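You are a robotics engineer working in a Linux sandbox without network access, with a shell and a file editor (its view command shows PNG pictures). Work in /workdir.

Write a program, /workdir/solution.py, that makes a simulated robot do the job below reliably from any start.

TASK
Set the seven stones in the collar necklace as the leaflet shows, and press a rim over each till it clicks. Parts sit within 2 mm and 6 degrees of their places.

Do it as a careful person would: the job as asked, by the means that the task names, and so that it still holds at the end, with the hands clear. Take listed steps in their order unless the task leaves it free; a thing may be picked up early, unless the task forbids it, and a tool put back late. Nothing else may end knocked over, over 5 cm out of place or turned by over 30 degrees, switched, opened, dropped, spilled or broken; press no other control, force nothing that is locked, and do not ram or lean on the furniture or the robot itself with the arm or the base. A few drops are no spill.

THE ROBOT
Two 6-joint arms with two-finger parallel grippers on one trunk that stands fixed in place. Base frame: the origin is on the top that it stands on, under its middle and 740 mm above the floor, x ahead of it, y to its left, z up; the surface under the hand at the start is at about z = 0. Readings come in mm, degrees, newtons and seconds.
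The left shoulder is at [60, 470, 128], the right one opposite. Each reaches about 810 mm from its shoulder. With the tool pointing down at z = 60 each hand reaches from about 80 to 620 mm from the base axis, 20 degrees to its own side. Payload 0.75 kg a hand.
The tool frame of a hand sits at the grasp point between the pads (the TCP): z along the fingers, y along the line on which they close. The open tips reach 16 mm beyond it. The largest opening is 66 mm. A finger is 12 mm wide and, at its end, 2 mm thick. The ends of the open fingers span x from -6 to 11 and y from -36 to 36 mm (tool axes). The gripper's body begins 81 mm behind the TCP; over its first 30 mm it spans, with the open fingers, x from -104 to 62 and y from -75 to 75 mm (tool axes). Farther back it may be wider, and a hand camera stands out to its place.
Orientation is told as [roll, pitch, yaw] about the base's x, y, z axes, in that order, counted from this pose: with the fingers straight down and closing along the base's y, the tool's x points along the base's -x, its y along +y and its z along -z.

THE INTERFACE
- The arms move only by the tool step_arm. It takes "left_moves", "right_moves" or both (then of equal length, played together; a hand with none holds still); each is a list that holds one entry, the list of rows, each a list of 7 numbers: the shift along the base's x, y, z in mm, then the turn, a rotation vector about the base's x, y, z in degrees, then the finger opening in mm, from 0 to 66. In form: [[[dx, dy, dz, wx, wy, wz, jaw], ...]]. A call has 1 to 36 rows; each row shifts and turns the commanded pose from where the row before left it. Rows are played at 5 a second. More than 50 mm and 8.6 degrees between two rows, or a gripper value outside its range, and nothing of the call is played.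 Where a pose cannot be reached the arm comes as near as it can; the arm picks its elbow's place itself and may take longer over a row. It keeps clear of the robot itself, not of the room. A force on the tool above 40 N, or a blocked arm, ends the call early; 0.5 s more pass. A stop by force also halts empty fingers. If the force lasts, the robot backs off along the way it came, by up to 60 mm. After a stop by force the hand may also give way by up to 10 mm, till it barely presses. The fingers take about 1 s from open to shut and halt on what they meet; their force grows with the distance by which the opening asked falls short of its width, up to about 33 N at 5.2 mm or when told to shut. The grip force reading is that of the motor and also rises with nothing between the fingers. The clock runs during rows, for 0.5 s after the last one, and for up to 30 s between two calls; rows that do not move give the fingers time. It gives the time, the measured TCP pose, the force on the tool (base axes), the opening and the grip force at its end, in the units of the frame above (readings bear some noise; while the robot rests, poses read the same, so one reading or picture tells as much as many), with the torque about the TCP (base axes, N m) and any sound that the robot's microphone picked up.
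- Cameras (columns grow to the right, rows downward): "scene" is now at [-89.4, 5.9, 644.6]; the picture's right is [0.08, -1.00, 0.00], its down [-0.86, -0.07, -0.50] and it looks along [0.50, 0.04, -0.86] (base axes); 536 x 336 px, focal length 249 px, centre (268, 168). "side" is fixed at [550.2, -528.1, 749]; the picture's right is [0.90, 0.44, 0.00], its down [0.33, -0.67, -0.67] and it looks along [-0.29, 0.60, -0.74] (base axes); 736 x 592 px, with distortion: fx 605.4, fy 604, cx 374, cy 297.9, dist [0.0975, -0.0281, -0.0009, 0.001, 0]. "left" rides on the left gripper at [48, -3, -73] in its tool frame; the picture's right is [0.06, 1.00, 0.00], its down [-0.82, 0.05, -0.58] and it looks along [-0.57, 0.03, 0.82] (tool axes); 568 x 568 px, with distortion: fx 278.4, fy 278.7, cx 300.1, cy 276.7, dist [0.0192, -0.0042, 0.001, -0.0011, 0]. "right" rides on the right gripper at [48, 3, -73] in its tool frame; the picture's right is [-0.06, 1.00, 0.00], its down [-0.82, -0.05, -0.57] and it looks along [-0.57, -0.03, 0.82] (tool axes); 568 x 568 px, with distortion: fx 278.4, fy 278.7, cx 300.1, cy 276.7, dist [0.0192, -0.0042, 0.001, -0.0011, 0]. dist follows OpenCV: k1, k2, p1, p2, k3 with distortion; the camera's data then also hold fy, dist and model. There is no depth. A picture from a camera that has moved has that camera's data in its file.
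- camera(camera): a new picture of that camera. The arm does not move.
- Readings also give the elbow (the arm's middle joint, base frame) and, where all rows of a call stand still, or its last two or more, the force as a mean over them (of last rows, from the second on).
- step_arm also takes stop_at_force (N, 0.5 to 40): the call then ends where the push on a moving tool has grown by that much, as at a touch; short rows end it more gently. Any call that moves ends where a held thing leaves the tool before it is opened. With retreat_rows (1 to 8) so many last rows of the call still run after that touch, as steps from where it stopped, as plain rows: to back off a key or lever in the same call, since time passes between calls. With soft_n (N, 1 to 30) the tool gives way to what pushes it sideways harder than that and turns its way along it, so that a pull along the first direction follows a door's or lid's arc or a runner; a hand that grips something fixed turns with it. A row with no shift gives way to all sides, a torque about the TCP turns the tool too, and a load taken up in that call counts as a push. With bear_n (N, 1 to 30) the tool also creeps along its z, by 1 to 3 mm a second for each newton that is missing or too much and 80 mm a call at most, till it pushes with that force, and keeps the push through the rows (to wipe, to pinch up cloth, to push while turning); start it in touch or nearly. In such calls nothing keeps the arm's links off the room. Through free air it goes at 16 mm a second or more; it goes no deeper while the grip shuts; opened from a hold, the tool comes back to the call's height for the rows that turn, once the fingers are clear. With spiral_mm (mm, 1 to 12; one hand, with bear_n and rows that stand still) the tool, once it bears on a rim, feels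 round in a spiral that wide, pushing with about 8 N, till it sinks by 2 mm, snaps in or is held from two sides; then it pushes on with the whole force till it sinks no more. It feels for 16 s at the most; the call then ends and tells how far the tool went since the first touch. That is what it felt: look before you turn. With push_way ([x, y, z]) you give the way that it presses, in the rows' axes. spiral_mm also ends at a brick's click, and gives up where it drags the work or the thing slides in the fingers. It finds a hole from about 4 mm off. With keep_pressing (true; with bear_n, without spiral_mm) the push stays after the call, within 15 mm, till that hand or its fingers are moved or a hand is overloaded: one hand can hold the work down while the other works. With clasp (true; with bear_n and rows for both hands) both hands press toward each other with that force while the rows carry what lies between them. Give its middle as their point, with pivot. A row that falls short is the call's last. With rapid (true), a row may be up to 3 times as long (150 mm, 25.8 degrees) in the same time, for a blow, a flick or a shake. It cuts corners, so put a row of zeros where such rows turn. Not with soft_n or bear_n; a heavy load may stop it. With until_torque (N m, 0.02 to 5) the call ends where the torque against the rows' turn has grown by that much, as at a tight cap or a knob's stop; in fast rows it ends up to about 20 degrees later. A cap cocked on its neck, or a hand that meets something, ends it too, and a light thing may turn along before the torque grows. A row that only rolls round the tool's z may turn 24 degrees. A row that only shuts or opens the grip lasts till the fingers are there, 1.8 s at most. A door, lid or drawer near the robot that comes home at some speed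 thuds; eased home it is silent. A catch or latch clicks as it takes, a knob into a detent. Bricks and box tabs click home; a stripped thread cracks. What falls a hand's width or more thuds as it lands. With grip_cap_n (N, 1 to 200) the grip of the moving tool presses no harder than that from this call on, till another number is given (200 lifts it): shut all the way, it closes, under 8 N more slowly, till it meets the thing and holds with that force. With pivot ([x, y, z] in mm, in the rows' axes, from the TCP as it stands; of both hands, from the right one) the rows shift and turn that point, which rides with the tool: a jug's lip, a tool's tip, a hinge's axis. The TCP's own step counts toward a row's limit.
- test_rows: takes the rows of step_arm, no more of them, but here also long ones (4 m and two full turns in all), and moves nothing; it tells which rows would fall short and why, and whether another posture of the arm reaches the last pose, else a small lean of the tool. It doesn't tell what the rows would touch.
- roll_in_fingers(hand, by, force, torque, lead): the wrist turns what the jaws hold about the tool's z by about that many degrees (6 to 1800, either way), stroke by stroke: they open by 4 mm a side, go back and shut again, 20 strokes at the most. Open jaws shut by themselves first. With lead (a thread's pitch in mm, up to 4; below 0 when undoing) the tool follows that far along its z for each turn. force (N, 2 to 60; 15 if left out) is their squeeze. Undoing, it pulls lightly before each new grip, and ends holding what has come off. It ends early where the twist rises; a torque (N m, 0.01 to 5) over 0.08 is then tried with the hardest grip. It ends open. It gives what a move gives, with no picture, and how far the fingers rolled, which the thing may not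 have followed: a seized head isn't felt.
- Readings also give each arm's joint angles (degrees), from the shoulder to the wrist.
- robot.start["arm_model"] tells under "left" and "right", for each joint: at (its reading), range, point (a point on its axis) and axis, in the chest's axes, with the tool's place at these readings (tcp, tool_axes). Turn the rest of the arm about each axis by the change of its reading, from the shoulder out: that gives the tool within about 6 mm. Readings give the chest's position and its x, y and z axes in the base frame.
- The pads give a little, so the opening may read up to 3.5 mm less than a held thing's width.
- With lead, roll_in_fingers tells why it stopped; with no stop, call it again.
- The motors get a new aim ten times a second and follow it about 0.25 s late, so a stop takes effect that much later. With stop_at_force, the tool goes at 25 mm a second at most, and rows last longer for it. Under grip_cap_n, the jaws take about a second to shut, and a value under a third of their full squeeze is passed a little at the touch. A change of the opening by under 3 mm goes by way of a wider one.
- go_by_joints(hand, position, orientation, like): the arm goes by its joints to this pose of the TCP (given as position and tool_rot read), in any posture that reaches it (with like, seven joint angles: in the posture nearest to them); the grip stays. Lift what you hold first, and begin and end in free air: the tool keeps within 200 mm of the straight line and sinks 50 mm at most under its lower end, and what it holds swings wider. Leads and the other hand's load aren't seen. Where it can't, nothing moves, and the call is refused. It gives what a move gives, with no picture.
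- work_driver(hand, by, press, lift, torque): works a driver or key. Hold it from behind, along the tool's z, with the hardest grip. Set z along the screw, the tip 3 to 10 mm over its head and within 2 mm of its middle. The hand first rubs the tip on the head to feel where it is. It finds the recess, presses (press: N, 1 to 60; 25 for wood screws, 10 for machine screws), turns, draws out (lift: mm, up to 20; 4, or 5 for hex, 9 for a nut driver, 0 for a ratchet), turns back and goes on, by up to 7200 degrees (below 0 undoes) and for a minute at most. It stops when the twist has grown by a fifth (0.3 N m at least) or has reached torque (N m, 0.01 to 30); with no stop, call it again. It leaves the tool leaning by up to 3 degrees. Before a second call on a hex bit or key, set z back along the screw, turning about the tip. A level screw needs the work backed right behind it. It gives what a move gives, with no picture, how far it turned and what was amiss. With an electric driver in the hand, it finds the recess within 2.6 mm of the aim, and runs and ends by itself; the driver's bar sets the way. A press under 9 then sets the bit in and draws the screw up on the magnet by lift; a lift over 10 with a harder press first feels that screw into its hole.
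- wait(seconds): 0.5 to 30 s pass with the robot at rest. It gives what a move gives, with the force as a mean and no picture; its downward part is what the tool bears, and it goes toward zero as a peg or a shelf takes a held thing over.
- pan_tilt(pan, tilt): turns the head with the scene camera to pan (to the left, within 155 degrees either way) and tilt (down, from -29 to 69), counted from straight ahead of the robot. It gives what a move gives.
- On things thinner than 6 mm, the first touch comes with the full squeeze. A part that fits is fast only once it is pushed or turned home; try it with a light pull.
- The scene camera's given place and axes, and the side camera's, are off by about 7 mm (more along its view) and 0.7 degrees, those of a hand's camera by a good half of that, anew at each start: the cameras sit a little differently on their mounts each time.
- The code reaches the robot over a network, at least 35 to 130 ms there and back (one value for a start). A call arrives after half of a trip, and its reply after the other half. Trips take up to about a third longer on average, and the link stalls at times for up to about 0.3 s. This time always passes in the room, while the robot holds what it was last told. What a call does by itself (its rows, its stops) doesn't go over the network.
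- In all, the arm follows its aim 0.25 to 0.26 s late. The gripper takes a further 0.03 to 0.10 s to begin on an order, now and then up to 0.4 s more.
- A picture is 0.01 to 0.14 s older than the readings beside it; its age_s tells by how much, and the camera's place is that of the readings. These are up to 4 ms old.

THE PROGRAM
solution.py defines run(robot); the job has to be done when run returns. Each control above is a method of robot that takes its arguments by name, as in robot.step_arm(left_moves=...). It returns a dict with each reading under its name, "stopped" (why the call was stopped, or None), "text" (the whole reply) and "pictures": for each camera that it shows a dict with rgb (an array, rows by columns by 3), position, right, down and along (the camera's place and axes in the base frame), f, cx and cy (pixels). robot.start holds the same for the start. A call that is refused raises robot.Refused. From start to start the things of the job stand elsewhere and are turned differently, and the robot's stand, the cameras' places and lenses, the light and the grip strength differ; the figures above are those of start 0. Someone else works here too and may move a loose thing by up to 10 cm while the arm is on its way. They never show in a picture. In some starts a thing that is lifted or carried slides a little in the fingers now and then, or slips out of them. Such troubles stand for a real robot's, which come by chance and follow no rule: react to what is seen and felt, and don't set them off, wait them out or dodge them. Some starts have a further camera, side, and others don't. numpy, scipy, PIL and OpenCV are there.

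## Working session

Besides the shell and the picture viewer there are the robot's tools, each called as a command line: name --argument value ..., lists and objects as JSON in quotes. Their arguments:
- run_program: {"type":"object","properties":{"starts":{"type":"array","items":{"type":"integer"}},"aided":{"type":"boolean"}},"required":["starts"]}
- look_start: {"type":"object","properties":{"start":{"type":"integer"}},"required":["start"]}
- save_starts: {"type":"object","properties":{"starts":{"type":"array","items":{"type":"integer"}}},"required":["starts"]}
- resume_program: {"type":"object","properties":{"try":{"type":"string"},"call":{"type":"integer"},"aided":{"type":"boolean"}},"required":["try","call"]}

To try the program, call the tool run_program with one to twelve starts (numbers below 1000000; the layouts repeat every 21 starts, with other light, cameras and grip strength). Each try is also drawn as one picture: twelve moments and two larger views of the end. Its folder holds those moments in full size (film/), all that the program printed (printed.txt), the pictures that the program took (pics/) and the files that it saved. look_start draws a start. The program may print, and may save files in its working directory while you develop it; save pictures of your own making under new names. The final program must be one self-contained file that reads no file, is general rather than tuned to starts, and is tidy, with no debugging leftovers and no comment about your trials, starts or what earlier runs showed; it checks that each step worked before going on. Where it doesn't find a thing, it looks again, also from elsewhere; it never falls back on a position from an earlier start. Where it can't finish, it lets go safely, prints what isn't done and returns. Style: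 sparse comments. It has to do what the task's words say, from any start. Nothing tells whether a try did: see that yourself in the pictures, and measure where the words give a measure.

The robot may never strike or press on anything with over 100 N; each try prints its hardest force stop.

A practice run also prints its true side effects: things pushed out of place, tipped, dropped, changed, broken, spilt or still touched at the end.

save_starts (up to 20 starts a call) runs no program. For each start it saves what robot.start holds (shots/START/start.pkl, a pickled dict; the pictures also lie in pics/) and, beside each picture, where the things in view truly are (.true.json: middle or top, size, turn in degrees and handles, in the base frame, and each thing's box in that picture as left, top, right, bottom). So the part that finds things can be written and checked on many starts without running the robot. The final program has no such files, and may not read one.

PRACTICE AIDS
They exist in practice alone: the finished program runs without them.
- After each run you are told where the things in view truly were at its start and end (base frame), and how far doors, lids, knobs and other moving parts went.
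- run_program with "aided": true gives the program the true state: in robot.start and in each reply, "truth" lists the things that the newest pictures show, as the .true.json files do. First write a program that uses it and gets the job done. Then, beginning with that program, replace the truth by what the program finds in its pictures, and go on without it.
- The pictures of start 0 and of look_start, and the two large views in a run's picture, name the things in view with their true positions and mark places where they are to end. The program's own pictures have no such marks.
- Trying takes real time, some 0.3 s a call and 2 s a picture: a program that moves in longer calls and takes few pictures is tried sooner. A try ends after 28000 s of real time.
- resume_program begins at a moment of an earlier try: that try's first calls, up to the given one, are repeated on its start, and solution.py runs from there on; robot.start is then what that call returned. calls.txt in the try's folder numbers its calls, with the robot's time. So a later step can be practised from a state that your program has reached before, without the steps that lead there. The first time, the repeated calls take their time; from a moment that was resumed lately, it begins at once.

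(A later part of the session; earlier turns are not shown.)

run_program --starts '[20,41,100,101,102,103,105,106,107,108,109,110]' --aided false

```text
start 20: the program ran to its end; ended at 597 s after 284 calls; force stops 0; side effects: none; picture: runs/027_start20/film.png
truly, at the start (base frame, mm): turquoise cabochon middle [199.0, 271.0, 14.0], turned 81.0 degrees; carnelian cabochon middle [340.0, 298.0, 22.0], turned 127.0 degrees; carnelian cabochon middle [340.0, 174.0, 22.0], turned 164.0 degrees; moonstone cabochon middle [250.0, 259.0, 22.0], turned -159.0 degrees; moonstone cabochon middle [250.0, 167.0, 22.0], turned -122.0 degrees; lapis cabochon middle [250.0, 213.0, 22.0], turned -85.0 degrees; lapis cabochon middle [250.0, 305.0, 22.0], turned -48.0 degrees; large bezel rim middle [340.0, -176.0, 20.0], turned 90.0 degrees; medium bezel rim middle [340.0, -114.0, 20.0], turned 90.0 degrees; medium bezel rim middle [340.0, -238.0, 20.0], turned 90.0 degrees; small bezel rim middle [250.0, -245.0, 20.0], turned 90.0 degrees; small bezel rim middle [250.0, -199.0, 20.0], turned 90.0 degrees; small bezel rim middle [250.0, -153.0, 20.0], turned 90.0 degrees; small bezel rim middle [250.0, -107.0, 20.0], turned 90.0 degrees; collar setting block middle [285.0, 30.0, 24.0], turned -90.0 degrees; green work board middle [325.0, 30.0, 8.0], turned -90.0 degrees
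truly, at the end (base frame, mm): turquoise cabochon middle [211.0, 29.0, 44.0], turned 66.0 degrees; carnelian cabochon middle [219.0, -7.0, 43.0], turned 168.0 degrees; carnelian cabochon middle [219.0, 65.0, 43.0], turned 155.0 degrees; moonstone cabochon middle [238.0, -33.0, 43.0], turned -111.0 degrees; moonstone cabochon middle [238.0, 92.0, 43.0], turned 177.0 degrees; lapis cabochon middle [263.0, 108.0, 43.0], turned -150.0 degrees; lapis cabochon middle [263.0, -49.0, 43.0], turned 16.0 degrees; large bezel rim middle [211.0, 29.0, 41.0], turned 75.0 degrees; medium bezel rim middle [219.0, 66.0, 41.0], turned 51.0 degrees; medium bezel rim middle [219.0, -7.0, 41.0], turned 101.0 degrees; small bezel rim middle [263.0, -49.0, 41.0], turned 156.0 degrees; small bezel rim middle [262.0, 108.0, 41.0], turned 9.0 degrees; small bezel rim middle [238.0, -33.0, 41.0], turned 136.0 degrees; small bezel rim middle [238.0, 92.0, 41.0], turned 43.0 degrees; purple cloth middle [327.0, -424.0, 0.0], its own corners [[199.0, -293.0, 1.0], [194.0, -542.0, 1.0], [447.0, -549.0, 1.0], [451.0, -300.0, 2.0]], 100% lying open; collar setting block middle [285.0, 29.0, 24.0], turned -90.0 degrees
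All stones and rims are set.

start 41: the program ran to its end; ended at 616 s after 295 calls; force stops 0; side effects: none; picture: runs/027_start41/film.png
truly, at the start (base frame, mm): turquoise cabochon middle [199.0, 271.0, 14.0], turned 81.0 degrees; carnelian cabochon middle [340.0, 298.0, 22.0], turned 127.0 degrees; carnelian cabochon middle [340.0, 174.0, 22.0], turned 164.0 degrees; moonstone cabochon middle [250.0, 259.0, 22.0], turned -159.0 degrees; moonstone cabochon middle [250.0, 167.0, 22.0], turned -122.0 degrees; lapis cabochon middle [250.0, 213.0, 22.0], turned -85.0 degrees; lapis cabochon middle [250.0, 305.0, 22.0], turned -48.0 degrees; large bezel rim middle [340.0, -176.0, 20.0], turned 90.0 degrees; medium bezel rim middle [340.0, -114.0, 20.0], turned 90.0 degrees; medium bezel rim middle [340.0, -238.0, 20.0], turned 90.0 degrees; small bezel rim middle [250.0, -245.0, 20.0], turned 90.0 degrees; small bezel rim middle [250.0, -199.0, 20.0], turned 90.0 degrees; small bezel rim middle [250.0, -153.0, 20.0], turned 90.0 degrees; small bezel rim middle [250.0, -107.0, 20.0], turned 90.0 degrees; collar setting block middle [285.0, 30.0, 24.0], turned -90.0 degrees; green work board middle [325.0, 30.0, 8.0], turned -90.0 degrees
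truly, at the end (base frame, mm): turquoise cabochon middle [210.0, 29.0, 44.0], turned 67.0 degrees; carnelian cabochon middle [218.0, -8.0, 43.0], turned 168.0 degrees; carnelian cabochon middle [218.0, 65.0, 43.0], turned 154.0 degrees; moonstone cabochon middle [238.0, -34.0, 43.0], turned -112.0 degrees; moonstone cabochon middle [237.0, 92.0, 43.0], turned 177.0 degrees; lapis cabochon middle [262.0, 108.0, 43.0], turned -152.0 degrees; lapis cabochon middle [262.0, -50.0, 43.0], turned 19.0 degrees; large bezel rim middle [210.0, 29.0, 41.0], turned 76.0 degrees; medium bezel rim middle [218.0, 65.0, 41.0], turned 36.0 degrees; medium bezel rim middle [218.0, -7.0, 41.0], turned 100.0 degrees; small bezel rim middle [262.0, -50.0, 41.0], turned 157.0 degrees; small bezel rim middle [262.0, 108.0, 41.0], turned 8.0 degrees; small bezel rim middle [237.0, -33.0, 41.0], turned 137.0 degrees; small bezel rim middle [237.0, 91.0, 41.0], turned 43.0 degrees; purple cloth middle [327.0, -423.0, 0.0], its own corners [[199.0, -293.0, 1.0], [195.0, -542.0, 1.0], [447.0, -549.0, 1.0], [451.0, -300.0, 2.0]], 100% lying open; collar setting block middle [284.0, 29.0, 24.0], turned -90.0 degrees
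All stones and rims are set.

start 100: the program ran to its end; ended at 667 s after 313 calls; force stops 0; side effects: none; picture: runs/027_start100/film.png
truly, at the start (base frame, mm): turquoise cabochon middle [199.0, 217.0, 14.0], turned -116.0 degrees; carnelian cabochon middle [340.0, 248.0, 22.0], turned 127.0 degrees; carnelian cabochon middle [340.0, 124.0, 22.0], turned 164.0 degrees; moonstone cabochon middle [250.0, 209.0, 22.0], turned -159.0 degrees; moonstone cabochon middle [250.0, 117.0, 22.0], turned -122.0 degrees; lapis cabochon middle [250.0, 163.0, 22.0], turned -85.0 degrees; lapis cabochon middle [250.0, 255.0, 22.0], turned -48.0 degrees; large bezel rim middle [340.0, -226.0, 20.0], turned 90.0 degrees; medium bezel rim middle [340.0, -164.0, 20.0], turned 90.0 degrees; medium bezel rim middle [340.0, -288.0, 20.0], turned 90.0 degrees; small bezel rim middle [250.0, -295.0, 20.0], turned 90.0 degrees; small bezel rim middle [250.0, -249.0, 20.0], turned 90.0 degrees; small bezel rim middle [250.0, -203.0, 20.0], turned 90.0 degrees; small bezel rim middle [250.0, -157.0, 20.0], turned 90.0 degrees; collar setting block middle [285.0, -20.0, 24.0], turned -90.0 degrees; green work board middle [325.0, -20.0, 8.0], turned -90.0 degrees
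truly, at the end (base frame, mm): turquoise cabochon middle [210.0, -22.0, 44.0], turned -130.0 degrees; carnelian cabochon middle [218.0, -58.0, 43.0], turned -165.0 degrees; carnelian cabochon middle [218.0, 15.0, 43.0], turned 155.0 degrees; moonstone cabochon middle [237.0, -84.0, 43.0], turned -79.0 degrees; moonstone cabochon middle [236.0, 41.0, 43.0], turned 177.0 degrees; lapis cabochon middle [261.0, 58.0, 43.0], turned -151.0 degrees; lapis cabochon middle [262.0, -100.0, 43.0], turned 33.0 degrees; large bezel rim middle [210.0, -22.0, 41.0], turned 76.0 degrees; medium bezel rim middle [218.0, 15.0, 41.0], turned 51.0 degrees; medium bezel rim middle [218.0, -58.0, 41.0], turned 101.0 degrees; small bezel rim middle [262.0, -100.0, 41.0], turned 157.0 degrees; small bezel rim middle [261.0, 58.0, 41.0], turned 9.0 degrees; small bezel rim middle [237.0, -84.0, 41.0], turned 137.0 degrees; small bezel rim middle [236.0, 41.0, 41.0], turned 58.0 degrees; purple cloth middle [327.0, -474.0, 0.0], its own corners [[199.0, -343.0, 1.0], [194.0, -592.0, 1.0], [447.0, -599.0, 1.0], [451.0, -350.0, 2.0]], 100% lying open; collar setting block middle [284.0, -21.0, 24.0], turned -90.0 degrees
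All stones and rims are set.

start 101: the program ran to its end; ended at 609 s after 292 calls; force stops 0; side effects: none; picture: runs/027_start101/film.png
truly, at the start (base frame, mm): turquoise cabochon middle [418.0, 177.0, 14.0], turned 165.0 degrees; carnelian cabochon middle [340.0, 298.0, 22.0], turned 127.0 degrees; carnelian cabochon middle [340.0, 174.0, 22.0], turned 164.0 degrees; moonstone cabochon middle [250.0, 259.0, 22.0], turned -159.0 degrees; moonstone cabochon middle [250.0, 167.0, 22.0], turned -122.0 degrees; lapis cabochon middle [250.0, 213.0, 22.0], turned -85.0 degrees; lapis cabochon middle [250.0, 305.0, 22.0], turned -48.0 degrees; large bezel rim middle [340.0, -176.0, 20.0], turned 90.0 degrees; medium bezel rim middle [340.0, -114.0, 20.0], turned 90.0 degrees; medium bezel rim middle [340.0, -238.0, 20.0], turned 90.0 degrees; small bezel rim middle [250.0, -245.0, 20.0], turned 90.0 degrees; small bezel rim middle [250.0, -199.0, 20.0], turned 90.0 degrees; small bezel rim middle [250.0, -153.0, 20.0], turned 90.0 degrees; small bezel rim middle [250.0, -107.0, 20.0], turned 90.0 degrees; collar setting block middle [285.0, 30.0, 24.0], turned -90.0 degrees; green work board middle [325.0, 30.0, 8.0], turned -90.0 degrees
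truly, at the end (base frame, mm): turquoise cabochon middle [211.0, 29.0, 44.0], turned -165.0 degrees; carnelian cabochon middle [218.0, -7.0, 43.0], turned 167.0 degrees; carnelian cabochon middle [218.0, 66.0, 43.0], turned 154.0 degrees; moonstone cabochon middle [238.0, -33.0, 43.0], turned -113.0 degrees; moonstone cabochon middle [237.0, 92.0, 43.0], turned 177.0 degrees; lapis cabochon middle [262.0, 108.0, 43.0], turned -151.0 degrees; lapis cabochon middle [262.0, -49.0, 43.0], turned 20.0 degrees; large bezel rim middle [211.0, 29.0, 41.0], turned 75.0 degrees; medium bezel rim middle [219.0, 66.0, 41.0], turned 35.0 degrees; medium bezel rim middle [219.0, -7.0, 41.0], turned 102.0 degrees; small bezel rim middle [262.0, -49.0, 41.0], turned 156.0 degrees; small bezel rim middle [262.0, 108.0, 41.0], turned 9.0 degrees; small bezel rim middle [238.0, -33.0, 41.0], turned 136.0 degrees; small bezel rim middle [237.0, 92.0, 41.0], turned 43.0 degrees; purple cloth middle [327.0, -424.0, 0.0], its own corners [[199.0, -293.0, 1.0], [194.0, -542.0, 1.0], [447.0, -549.0, 1.0], [451.0, -300.0, 2.0]], 100% lying open; collar setting block middle [285.0, 30.0, 24.0], turned -90.0 degrees
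All stones and rims are set.

start 102: the program ran to its end; ended at 581 s after 282 calls; force stops 0; side effects: none; picture: runs/027_start102/film.png
truly, at the start (base frame, mm): turquoise cabochon middle [163.0, 215.0, 6.0], turned -79.0 degrees; carnelian cabochon middle [340.0, 298.0, 22.0], turned 127.0 degrees; carnelian cabochon middle [340.0, 174.0, 22.0], turned 164.0 degrees; moonstone cabochon middle [250.0, 259.0, 22.0], turned -159.0 degrees; moonstone cabochon middle [250.0, 167.0, 22.0], turned -122.0 degrees; lapis cabochon middle [250.0, 213.0, 22.0], turned -85.0 degrees; lapis cabochon middle [250.0, 305.0, 22.0], turned -48.0 degrees; large bezel rim middle [340.0, -176.0, 20.0], turned 90.0 degrees; medium bezel rim middle [340.0, -114.0, 20.0], turned 90.0 degrees; medium bezel rim middle [340.0, -238.0, 20.0], turned 90.0 degrees; small bezel rim middle [250.0, -245.0, 20.0], turned 90.0 degrees; small bezel rim middle [250.0, -199.0, 20.0], turned 90.0 degrees; small bezel rim middle [250.0, -153.0, 20.0], turned 90.0 degrees; small bezel rim middle [250.0, -107.0, 20.0], turned 90.0 degrees; collar setting block middle [285.0, 30.0, 24.0], turned -90.0 degrees; green work board middle [325.0, 30.0, 8.0], turned -90.0 degrees
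truly, at the end (base frame, mm): turquoise cabochon middle [211.0, 29.0, 44.0], turned -155.0 degrees; carnelian cabochon middle [219.0, -7.0, 43.0], turned 168.0 degrees; carnelian cabochon middle [219.0, 65.0, 43.0], turned 155.0 degrees; moonstone cabochon middle [238.0, -34.0, 43.0], turned -112.0 degrees; moonstone cabochon middle [237.0, 91.0, 43.0], turned 177.0 degrees; lapis cabochon middle [262.0, 108.0, 43.0], turned -150.0 degrees; lapis cabochon middle [263.0, -50.0, 43.0], turned 33.0 degrees; large bezel rim middle [211.0, 29.0, 41.0], turned 76.0 degrees; medium bezel rim middle [219.0, 65.0, 41.0], turned 51.0 degrees; medium bezel rim middle [219.0, -8.0, 41.0], turned 102.0 degrees; small bezel rim middle [263.0, -50.0, 41.0], turned 157.0 degrees; small bezel rim middle [262.0, 108.0, 41.0], turned -6.0 degrees; small bezel rim middle [238.0, -34.0, 41.0], turned 136.0 degrees; small bezel rim middle [237.0, 91.0, 41.0], turned 25.0 degrees; purple cloth middle [327.0, -424.0, 0.0], its own corners [[199.0, -293.0, 1.0], [194.0, -542.0, 1.0], [447.0, -549.0, 1.0], [451.0, -300.0, 2.0]], 100% lying open; collar setting block middle [285.0, 29.0, 24.0], turned -90.0 degrees
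All stones and rims are set.

start 103: the program ran to its end; ended at 669 s after 317 calls; force stops 0; side effects: none; picture: runs/027_start103/film.png
truly, at the start (base frame, mm): turquoise cabochon middle [210.0, 147.0, 6.0], turned -40.0 degrees; carnelian cabochon middle [390.0, 248.0, 22.0], turned 127.0 degrees; carnelian cabochon middle [390.0, 124.0, 22.0], turned 164.0 degrees; moonstone cabochon middle [300.0, 209.0, 22.0], turned -159.0 degrees; moonstone cabochon middle [300.0, 117.0, 22.0], turned -122.0 degrees; lapis cabochon middle [300.0, 163.0, 22.0], turned -85.0 degrees; lapis cabochon middle [300.0, 255.0, 22.0], turned -48.0 degrees; large bezel rim middle [390.0, -226.0, 20.0], turned 90.0 degrees; medium bezel rim middle [390.0, -164.0, 20.0], turned 90.0 degrees; medium bezel rim middle [390.0, -288.0, 20.0], turned 90.0 degrees; small bezel rim middle [300.0, -295.0, 20.0], turned 90.0 degrees; small bezel rim middle [300.0, -249.0, 20.0], turned 90.0 degrees; small bezel rim middle [300.0, -203.0, 20.0], turned 90.0 degrees; small bezel rim middle [300.0, -157.0, 20.0], turned 90.0 degrees; collar setting block middle [335.0, -20.0, 24.0], turned -90.0 degrees; green work board middle [375.0, -20.0, 8.0], turned -90.0 degrees
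truly, at the end (base frame, mm): turquoise cabochon middle [261.0, -20.0, 44.0], turned -115.0 degrees; carnelian cabochon middle [269.0, -57.0, 43.0], turned -160.0 degrees; carnelian cabochon middle [269.0, 16.0, 43.0], turned 156.0 degrees; moonstone cabochon middle [287.0, -83.0, 43.0], turned -82.0 degrees; moonstone cabochon middle [288.0, 42.0, 43.0], turned 177.0 degrees; lapis cabochon middle [313.0, 59.0, 43.0], turned -152.0 degrees; lapis cabochon middle [313.0, -99.0, 43.0], turned 33.0 degrees; large bezel rim middle [261.0, -20.0, 41.0], turned 75.0 degrees; medium bezel rim middle [269.0, 16.0, 41.0], turned 51.0 degrees; medium bezel rim middle [269.0, -57.0, 41.0], turned 100.0 degrees; small bezel rim middle [313.0, -99.0, 41.0], turned 157.0 degrees; small bezel rim middle [313.0, 59.0, 41.0], turned 1.0 degrees; small bezel rim middle [288.0, -83.0, 41.0], turned 136.0 degrees; small bezel rim middle [288.0, 42.0, 41.0], turned 37.0 degrees; purple cloth middle [377.0, -474.0, 0.0], its own corners [[249.0, -343.0, 1.0], [244.0, -592.0, 1.0], [497.0, -599.0, 1.0], [501.0, -350.0, 2.0]], 100% lying open; collar setting block middle [335.0, -20.0, 24.0], turned -90.0 degrees
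All stones and rims are set.

start 105: the program ran to its end; ended at 643 s after 309 calls; force stops 0; side effects: none; picture: runs/027_start105/film.png
truly, at the start (base frame, mm): turquoise cabochon middle [186.0, 225.0, 14.0], turned -119.0 degrees; carnelian cabochon middle [340.0, 248.0, 22.0], turned 127.0 degrees; carnelian cabochon middle [340.0, 124.0, 22.0], turned 164.0 degrees; moonstone cabochon middle [250.0, 209.0, 22.0], turned -159.0 degrees; moonstone cabochon middle [250.0, 117.0, 22.0], turned -122.0 degrees; lapis cabochon middle [250.0, 163.0, 22.0], turned -85.0 degrees; lapis cabochon middle [250.0, 255.0, 22.0], turned -48.0 degrees; large bezel rim middle [340.0, -226.0, 20.0], turned 90.0 degrees; medium bezel rim middle [340.0, -164.0, 20.0], turned 90.0 degrees; medium bezel rim middle [340.0, -288.0, 20.0], turned 90.0 degrees; small bezel rim middle [250.0, -295.0, 20.0], turned 90.0 degrees; small bezel rim middle [250.0, -249.0, 20.0], turned 90.0 degrees; small bezel rim middle [250.0, -203.0, 20.0], turned 90.0 degrees; small bezel rim middle [250.0, -157.0, 20.0], turned 90.0 degrees; collar setting block middle [285.0, -20.0, 24.0], turned -90.0 degrees; green work board middle [325.0, -20.0, 8.0], turned -90.0 degrees
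truly, at the end (base frame, mm): turquoise cabochon middle [211.0, -22.0, 44.0], turned -133.0 degrees; carnelian cabochon middle [219.0, -57.0, 43.0], turned -178.0 degrees; carnelian cabochon middle [219.0, 15.0, 43.0], turned 154.0 degrees; moonstone cabochon middle [237.0, -84.0, 43.0], turned -96.0 degrees; moonstone cabochon middle [237.0, 41.0, 43.0], turned 178.0 degrees; lapis cabochon middle [262.0, 58.0, 43.0], turned -151.0 degrees; lapis cabochon middle [263.0, -100.0, 43.0], turned 32.0 degrees; large bezel rim middle [211.0, -21.0, 41.0], turned 76.0 degrees; medium bezel rim middle [218.0, 15.0, 41.0], turned 51.0 degrees; medium bezel rim middle [219.0, -58.0, 41.0], turned 101.0 degrees; small bezel rim middle [263.0, -100.0, 41.0], turned 157.0 degrees; small bezel rim middle [262.0, 58.0, 41.0], turned 25.0 degrees; small bezel rim middle [238.0, -84.0, 41.0], turned 137.0 degrees; small bezel rim middle [237.0, 41.0, 41.0], turned 58.0 degrees; purple cloth middle [327.0, -474.0, 0.0], its own corners [[199.0, -343.0, 1.0], [194.0, -592.0, 1.0], [447.0, -599.0, 1.0], [451.0, -350.0, 2.0]], 100% lying open; collar setting block middle [285.0, -21.0, 24.0], turned -90.0 degrees
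All stones and rims are set.

start 106: the program ran to its end; ended at 770 s after 365 calls; force stops 0; side effects: none; picture: runs/027_start106/film.png
truly, at the start (base frame, mm): turquoise cabochon middle [438.0, 249.0, 14.0], turned -24.0 degrees; carnelian cabochon middle [340.0, 248.0, 22.0], turned 127.0 degrees; carnelian cabochon middle [340.0, 124.0, 22.0], turned 164.0 degrees; moonstone cabochon middle [250.0, 209.0, 22.0], turned -159.0 degrees; moonstone cabochon middle [250.0, 117.0, 22.0], turned -122.0 degrees; lapis cabochon middle [250.0, 163.0, 22.0], turned -85.0 degrees; lapis cabochon middle [250.0, 255.0, 22.0], turned -48.0 degrees; large bezel rim middle [340.0, -226.0, 20.0], turned 90.0 degrees; medium bezel rim middle [340.0, -164.0, 20.0], turned 90.0 degrees; medium bezel rim middle [340.0, -288.0, 20.0], turned 90.0 degrees; small bezel rim middle [250.0, -295.0, 20.0], turned 90.0 degrees; small bezel rim middle [250.0, -249.0, 20.0], turned 90.0 degrees; small bezel rim middle [250.0, -203.0, 20.0], turned 90.0 degrees; small bezel rim middle [250.0, -157.0, 20.0], turned 90.0 degrees; collar setting block middle [285.0, -20.0, 24.0], turned -90.0 degrees; green work board middle [325.0, -20.0, 8.0], turned -90.0 degrees
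truly, at the end (base frame, mm): turquoise cabochon middle [211.0, -21.0, 44.0], turned 146.0 degrees; carnelian cabochon middle [219.0, -57.0, 43.0], turned 169.0 degrees; carnelian cabochon middle [219.0, 16.0, 43.0], turned 155.0 degrees; moonstone cabochon middle [238.0, -83.0, 43.0], turned -81.0 degrees; moonstone cabochon middle [238.0, 42.0, 43.0], turned 177.0 degrees; lapis cabochon middle [262.0, 59.0, 43.0], turned -150.0 degrees; lapis cabochon middle [263.0, -99.0, 43.0], turned 35.0 degrees; large bezel rim middle [211.0, -21.0, 41.0], turned 78.0 degrees; medium bezel rim middle [219.0, 16.0, 41.0], turned 50.0 degrees; medium bezel rim middle [219.0, -57.0, 41.0], turned 100.0 degrees; small bezel rim middle [263.0, -99.0, 41.0], turned 157.0 degrees; small bezel rim middle [262.0, 58.0, 41.0], turned 8.0 degrees; small bezel rim middle [238.0, -83.0, 41.0], turned 136.0 degrees; small bezel rim middle [237.0, 42.0, 41.0], turned 56.0 degrees; purple cloth middle [327.0, -473.0, 0.0], its own corners [[199.0, -343.0, 1.0], [195.0, -592.0, 1.0], [447.0, -599.0, 1.0], [451.0, -350.0, 2.0]], 100% lying open; collar setting block middle [285.0, -20.0, 24.0], turned -90.0 degrees
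the turquoise slipped out of the fingers
All stones and rims are set.

start 107: the program ran to its end; ended at 630 s after 295 calls; force stops 0; side effects: none; picture: runs/027_start107/film.png
truly, at the start (base frame, mm): turquoise cabochon middle [244.0, 299.0, 6.0], turned 165.0 degrees; carnelian cabochon middle [390.0, 248.0, 22.0], turned 127.0 degrees; carnelian cabochon middle [390.0, 124.0, 22.0], turned 164.0 degrees; moonstone cabochon middle [300.0, 209.0, 22.0], turned -159.0 degrees; moonstone cabochon middle [300.0, 117.0, 22.0], turned -122.0 degrees; lapis cabochon middle [300.0, 163.0, 22.0], turned -85.0 degrees; lapis cabochon middle [300.0, 255.0, 22.0], turned -48.0 degrees; large bezel rim middle [390.0, -226.0, 20.0], turned 90.0 degrees; medium bezel rim middle [390.0, -164.0, 20.0], turned 90.0 degrees; medium bezel rim middle [390.0, -288.0, 20.0], turned 90.0 degrees; small bezel rim middle [300.0, -295.0, 20.0], turned 90.0 degrees; small bezel rim middle [300.0, -249.0, 20.0], turned 90.0 degrees; small bezel rim middle [300.0, -203.0, 20.0], turned 90.0 degrees; small bezel rim middle [300.0, -157.0, 20.0], turned 90.0 degrees; collar setting block middle [335.0, -20.0, 24.0], turned -90.0 degrees; green work board middle [375.0, -20.0, 8.0], turned -90.0 degrees
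truly, at the end (base frame, mm): turquoise cabochon middle [261.0, -20.0, 44.0], turned 149.0 degrees; carnelian cabochon middle [269.0, -56.0, 43.0], turned -178.0 degrees; carnelian cabochon middle [269.0, 16.0, 43.0], turned 154.0 degrees; moonstone cabochon middle [288.0, -82.0, 43.0], turned -83.0 degrees; moonstone cabochon middle [288.0, 42.0, 43.0], turned 176.0 degrees; lapis cabochon middle [312.0, 59.0, 43.0], turned -150.0 degrees; lapis cabochon middle [313.0, -99.0, 43.0], turned 48.0 degrees; large bezel rim middle [261.0, -20.0, 41.0], turned 75.0 degrees; medium bezel rim middle [269.0, 16.0, 41.0], turned 50.0 degrees; medium bezel rim middle [269.0, -56.0, 41.0], turned 100.0 degrees; small bezel rim middle [313.0, -99.0, 41.0], turned 156.0 degrees; small bezel rim middle [313.0, 59.0, 41.0], turned 8.0 degrees; small bezel rim middle [288.0, -82.0, 41.0], turned 136.0 degrees; small bezel rim middle [288.0, 42.0, 41.0], turned 42.0 degrees; purple cloth middle [377.0, -473.0, 0.0], its own corners [[249.0, -343.0, 1.0], [245.0, -592.0, 1.0], [497.0, -599.0, 1.0], [501.0, -350.0, 2.0]], 100% lying open; collar setting block middle [335.0, -20.0, 24.0], turned -90.0 degrees
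All stones and rims are set.

start 108: the program ran to its end; ended at 623 s after 284 calls; force stops 0; side effects: none; picture: runs/027_start108/film.png
truly, at the start (base frame, mm): turquoise cabochon middle [410.0, 306.0, 14.0], turned -55.0 degrees; carnelian cabochon middle [340.0, 348.0, 22.0], turned 127.0 degrees; carnelian cabochon middle [340.0, 224.0, 22.0], turned 164.0 degrees; moonstone cabochon middle [250.0, 309.0, 22.0], turned -159.0 degrees; moonstone cabochon middle [250.0, 217.0, 22.0], turned -122.0 degrees; lapis cabochon middle [250.0, 263.0, 22.0], turned -85.0 degrees; lapis cabochon middle [250.0, 355.0, 22.0], turned -48.0 degrees; large bezel rim middle [340.0, -126.0, 20.0], turned 90.0 degrees; medium bezel rim middle [340.0, -64.0, 20.0], turned 90.0 degrees; medium bezel rim middle [340.0, -188.0, 20.0], turned 90.0 degrees; small bezel rim middle [250.0, -195.0, 20.0], turned 90.0 degrees; small bezel rim middle [250.0, -149.0, 20.0], turned 90.0 degrees; small bezel rim middle [250.0, -103.0, 20.0], turned 90.0 degrees; small bezel rim middle [250.0, -57.0, 20.0], turned 90.0 degrees; collar setting block middle [285.0, 80.0, 24.0], turned -90.0 degrees; green work board middle [325.0, 80.0, 8.0], turned -90.0 degrees
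truly, at the end (base frame, mm): turquoise cabochon middle [210.0, 81.0, 44.0], turned -40.0 degrees; carnelian cabochon middle [219.0, 44.0, 43.0], turned 168.0 degrees; carnelian cabochon middle [218.0, 117.0, 43.0], turned 154.0 degrees; moonstone cabochon middle [238.0, 18.0, 43.0], turned -112.0 degrees; moonstone cabochon middle [238.0, 143.0, 43.0], turned 176.0 degrees; lapis cabochon middle [263.0, 159.0, 43.0], turned -150.0 degrees; lapis cabochon middle [262.0, 2.0, 43.0], turned 19.0 degrees; large bezel rim middle [211.0, 81.0, 41.0], turned -105.0 degrees; medium bezel rim middle [219.0, 117.0, 41.0], turned -130.0 degrees; medium bezel rim middle [219.0, 44.0, 41.0], turned 101.0 degrees; small bezel rim middle [262.0, 2.0, 41.0], turned 156.0 degrees; small bezel rim middle [262.0, 160.0, 41.0], turned -157.0 degrees; small bezel rim middle [237.0, 18.0, 41.0], turned 136.0 degrees; small bezel rim middle [237.0, 143.0, 41.0], turned -106.0 degrees; purple cloth middle [327.0, -373.0, 0.0], its own corners [[199.0, -243.0, 1.0], [195.0, -492.0, 1.0], [447.0, -499.0, 1.0], [451.0, -250.0, 2.0]], 100% lying open; collar setting block middle [285.0, 81.0, 24.0], turned -90.0 degrees
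All stones and rims are set.

start 109: the program ran to its end; ended at 54 s after 36 calls; force stops 0; side effects: none; picture: runs/027_start109/film.png
truly, at the start (base frame, mm): turquoise cabochon middle [488.0, 200.0, 14.0], turned -33.0 degrees; carnelian cabochon middle [390.0, 248.0, 22.0], turned 127.0 degrees; carnelian cabochon middle [390.0, 124.0, 22.0], turned 164.0 degrees; moonstone cabochon middle [300.0, 209.0, 22.0], turned -159.0 degrees; moonstone cabochon middle [300.0, 117.0, 22.0], turned -122.0 degrees; lapis cabochon middle [300.0, 163.0, 22.0], turned -85.0 degrees; lapis cabochon middle [300.0, 255.0, 22.0], turned -48.0 degrees; large bezel rim middle [390.0, -226.0, 20.0], turned 90.0 degrees; medium bezel rim middle [390.0, -164.0, 20.0], turned 90.0 degrees; medium bezel rim middle [390.0, -288.0, 20.0], turned 90.0 degrees; small bezel rim middle [300.0, -295.0, 20.0], turned 90.0 degrees; small bezel rim middle [300.0, -249.0, 20.0], turned 90.0 degrees; small bezel rim middle [300.0, -203.0, 20.0], turned 90.0 degrees; small bezel rim middle [300.0, -157.0, 20.0], turned 90.0 degrees; collar setting block middle [335.0, -20.0, 24.0], turned -90.0 degrees; green work board middle [375.0, -20.0, 8.0], turned -90.0 degrees
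truly, at the end (base frame, mm): turquoise cabochon middle [488.0, 200.0, 14.0], turned -33.0 degrees; carnelian cabochon middle [390.0, 248.0, 22.0], turned 127.0 degrees; carnelian cabochon middle [390.0, 124.0, 22.0], turned 164.0 degrees; moonstone cabochon middle [300.0, 209.0, 22.0], turned -159.0 degrees; moonstone cabochon middle [300.0, 117.0, 22.0], turned -122.0 degrees; lapis cabochon middle [300.0, 163.0, 22.0], turned -85.0 degrees; lapis cabochon middle [300.0, 255.0, 22.0], turned -48.0 degrees; large bezel rim middle [390.0, -226.0, 20.0], turned 90.0 degrees; medium bezel rim middle [390.0, -164.0, 20.0], turned 90.0 degrees; medium bezel rim middle [390.0, -288.0, 20.0], turned 90.0 degrees; small bezel rim middle [300.0, -295.0, 20.0], turned 90.0 degrees; small bezel rim middle [300.0, -249.0, 20.0], turned 90.0 degrees; small bezel rim middle [300.0, -203.0, 20.0], turned 90.0 degrees; small bezel rim middle [300.0, -157.0, 20.0], turned 90.0 degrees; purple cloth middle [377.0, -473.0, 0.0], its own corners [[249.0, -343.0, 1.0], [245.0, -592.0, 1.0], [497.0, -599.0, 1.0], [501.0, -350.0, 2.0]], 100% lying open; collar setting block middle [335.0, -20.0, 24.0], turned -90.0 degrees
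the left hand cannot be calibrated
Not done (cups counted from the left): turquoise at cup 4, carnelian at cup 3, carnelian at cup 5, moonstone at cup 2, moonstone at cup 6, lapis at cup 1, lapis at cup 7, large rim at cup 4, medium rim at cup 3, medium rim at cup 5, small rim at cup 2, small rim at cup 6, small rim at cup 1, small rim at cup 7

start 110: the program ran to its end; ended at 562 s after 268 calls; force stops 0; side effects: none; picture: runs/027_start110/film.png
truly, at the start (base frame, mm): turquoise cabochon middle [155.0, 108.0, 6.0], turned -80.0 degrees; carnelian cabochon middle [340.0, 298.0, 22.0], turned 127.0 degrees; carnelian cabochon middle [340.0, 174.0, 22.0], turned 164.0 degrees; moonstone cabochon middle [250.0, 259.0, 22.0], turned -159.0 degrees; moonstone cabochon middle [250.0, 167.0, 22.0], turned -122.0 degrees; lapis cabochon middle [250.0, 213.0, 22.0], turned -85.0 degrees; lapis cabochon middle [250.0, 305.0, 22.0], turned -48.0 degrees; large bezel rim middle [340.0, -176.0, 20.0], turned 90.0 degrees; medium bezel rim middle [340.0, -114.0, 20.0], turned 90.0 degrees; medium bezel rim middle [340.0, -238.0, 20.0], turned 90.0 degrees; small bezel rim middle [250.0, -245.0, 20.0], turned 90.0 degrees; small bezel rim middle [250.0, -199.0, 20.0], turned 90.0 degrees; small bezel rim middle [250.0, -153.0, 20.0], turned 90.0 degrees; small bezel rim middle [250.0, -107.0, 20.0], turned 90.0 degrees; collar setting block middle [285.0, 30.0, 24.0], turned -90.0 degrees; green work board middle [325.0, 30.0, 8.0], turned -90.0 degrees
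truly, at the end (base frame, mm): turquoise cabochon middle [211.0, 29.0, 44.0], turned -141.0 degrees; carnelian cabochon middle [219.0, -7.0, 43.0], turned 168.0 degrees; carnelian cabochon middle [219.0, 66.0, 43.0], turned 154.0 degrees; moonstone cabochon middle [238.0, -33.0, 43.0], turned -113.0 degrees; moonstone cabochon middle [237.0, 92.0, 43.0], turned 177.0 degrees; lapis cabochon middle [262.0, 109.0, 43.0], turned -150.0 degrees; lapis cabochon middle [263.0, -49.0, 43.0], turned 18.0 degrees; large bezel rim middle [211.0, 30.0, 41.0], turned 75.0 degrees; medium bezel rim middle [219.0, 66.0, 41.0], turned 35.0 degrees; medium bezel rim middle [219.0, -7.0, 41.0], turned 101.0 degrees; small bezel rim middle [263.0, -49.0, 41.0], turned 156.0 degrees; small bezel rim middle [262.0, 109.0, 41.0], turned 9.0 degrees; small bezel rim middle [238.0, -33.0, 41.0], turned 137.0 degrees; small bezel rim middle [237.0, 92.0, 41.0], turned 43.0 degrees; purple cloth middle [327.0, -423.0, 0.0], its own corners [[199.0, -293.0, 1.0], [195.0, -542.0, 1.0], [447.0, -549.0, 1.0], [451.0, -300.0, 2.0]], 100% lying open; collar setting block middle [285.0, 30.0, 24.0], turned -90.0 degrees
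All stones and rims are set.
```

```bash
cd /workdir; ls; ls src; wc -l src/*; ls runs/027_start109 runs/027_start109/pics; cat runs/027_start109/printed.txt; cat runs/027_start109/calls.txt
```

```text
P.json
P.pkl
__pycache__
a1.py
a2.py
a3.py
a4.py
a5.py
a6.py
a7.py
ba.py
ba2.py
collar.pkl
dev.py
e10.py
e11.py
e2.py
e3.py
e4.py
e7.py
e8.py
e9.py
ed.py
f1.py
f2.py
f3.py
final.sh
fingers.pkl
inhand.pkl
kin.py
lessons.pkl
lib.py
lint.py
mk.sh
mont.py
pics
plot.py
runs
seqs.pkl
shots
sm.sh
solution.py
src
src_v1
src_v2
src_v3
src_v4
src_v5
start0
starts.pkl
t1.py
t10.py
t11.py
t12.py
t13.py
t2.py
t20.py
t21.py
t22.py
t23.py
t24.py
t25.py
t26.py
t27.py
t28.py
t29.py
t3.py
t30.py
t31.py
t32.py
t33.py
t4.py
t40.py
t41.py
t42.py
t43.py
t44.py
t45.py
t46.py
t47.py
t48.py
t49.py
t5.py
t50.pkl
t50.py
t51.py
t52.py
t53.py
t54.py
t55.py
t56.pkl
t56.py
t57.py
t58.py
t59.py
t6.py
t60.py
t61.py
t62.py
t63.py
t64.py
t65.py
t7.py
t8.py
t9.py
tab.py
x1.py
x2.py
x3.py
x4.py
x5.py
x6.py
x7.py
a_geo.py
b_edge.py
c_bench.py
d_hand.py
e_job.py
z_dev.py
  146 src/a_geo.py
  236 src/b_edge.py
  245 src/c_bench.py
  390 src/d_hand.py
  334 src/e_job.py
  113 src/z_dev.py
 1464 total
runs/027_start109:
calls.txt
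film
film.png
pics
printed.txt
solution.py

runs/027_start109/pics:
000_left.json
000_left.png
000_right.json
000_right.png
000_scene.json
000_scene.png
000_side.json
000_side.png
004_right.json
004_right.png
006_right.json
006_right.png
008_right.json
008_right.png
011_right.json
011_right.png
013_right.json
013_right.png
016_left.json
016_left.png
018_left.json
018_left.png
020_left.json
020_left.png
023_left.json
023_left.png
026_left.json
026_left.png
028_left.json
028_left.png
030_left.json
030_left.png
033_left.json
033_left.png
035_left.json
035_left.png
037_left.json
037_left.png
040_left.json
040_left.png
042_left.json
042_left.png
the left hand cannot be calibrated
Not done (cups counted from the left): turquoise at cup 4, carnelian at cup 3, carnelian at cup 5, moonstone at cup 2, moonstone at cup 6, lapis at cup 1, lapis at cup 7, large rim at cup 4, medium rim at cup 3, medium rim at cup 5, small rim at cup 2, small rim at cup 6, small rim at cup 1, small rim at cup 7
1 2.9 s step_arm
2 5.7 s step_arm
3 5.7 s camera
4 8.5 s step_arm
5 8.5 s camera
6 10.4 s step_arm
7 10.4 s camera
8 12.5 s step_arm
9 12.6 s camera
10 16.5 s step_arm
11 16.6 s camera
12 21.8 s step_arm
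13 21.8 s camera
14 24.9 s step_arm
15 24.9 s camera
16 26.8 s step_arm
17 26.8 s camera
18 29.8 s step_arm
19 29.8 s camera
20 32.5 s step_arm
21 32.5 s camera
22 34.4 s step_arm
23 34.4 s camera
24 37.3 s step_arm
25 37.3 s camera
26 40.2 s step_arm
27 40.2 s camera
28 42.1 s step_arm
29 42.1 s camera
30 44.9 s step_arm
31 44.9 s camera
32 47.6 s step_arm
33 47.6 s camera
34 49.5 s step_arm
35 49.5 s camera
36 53.5 s step_arm
```

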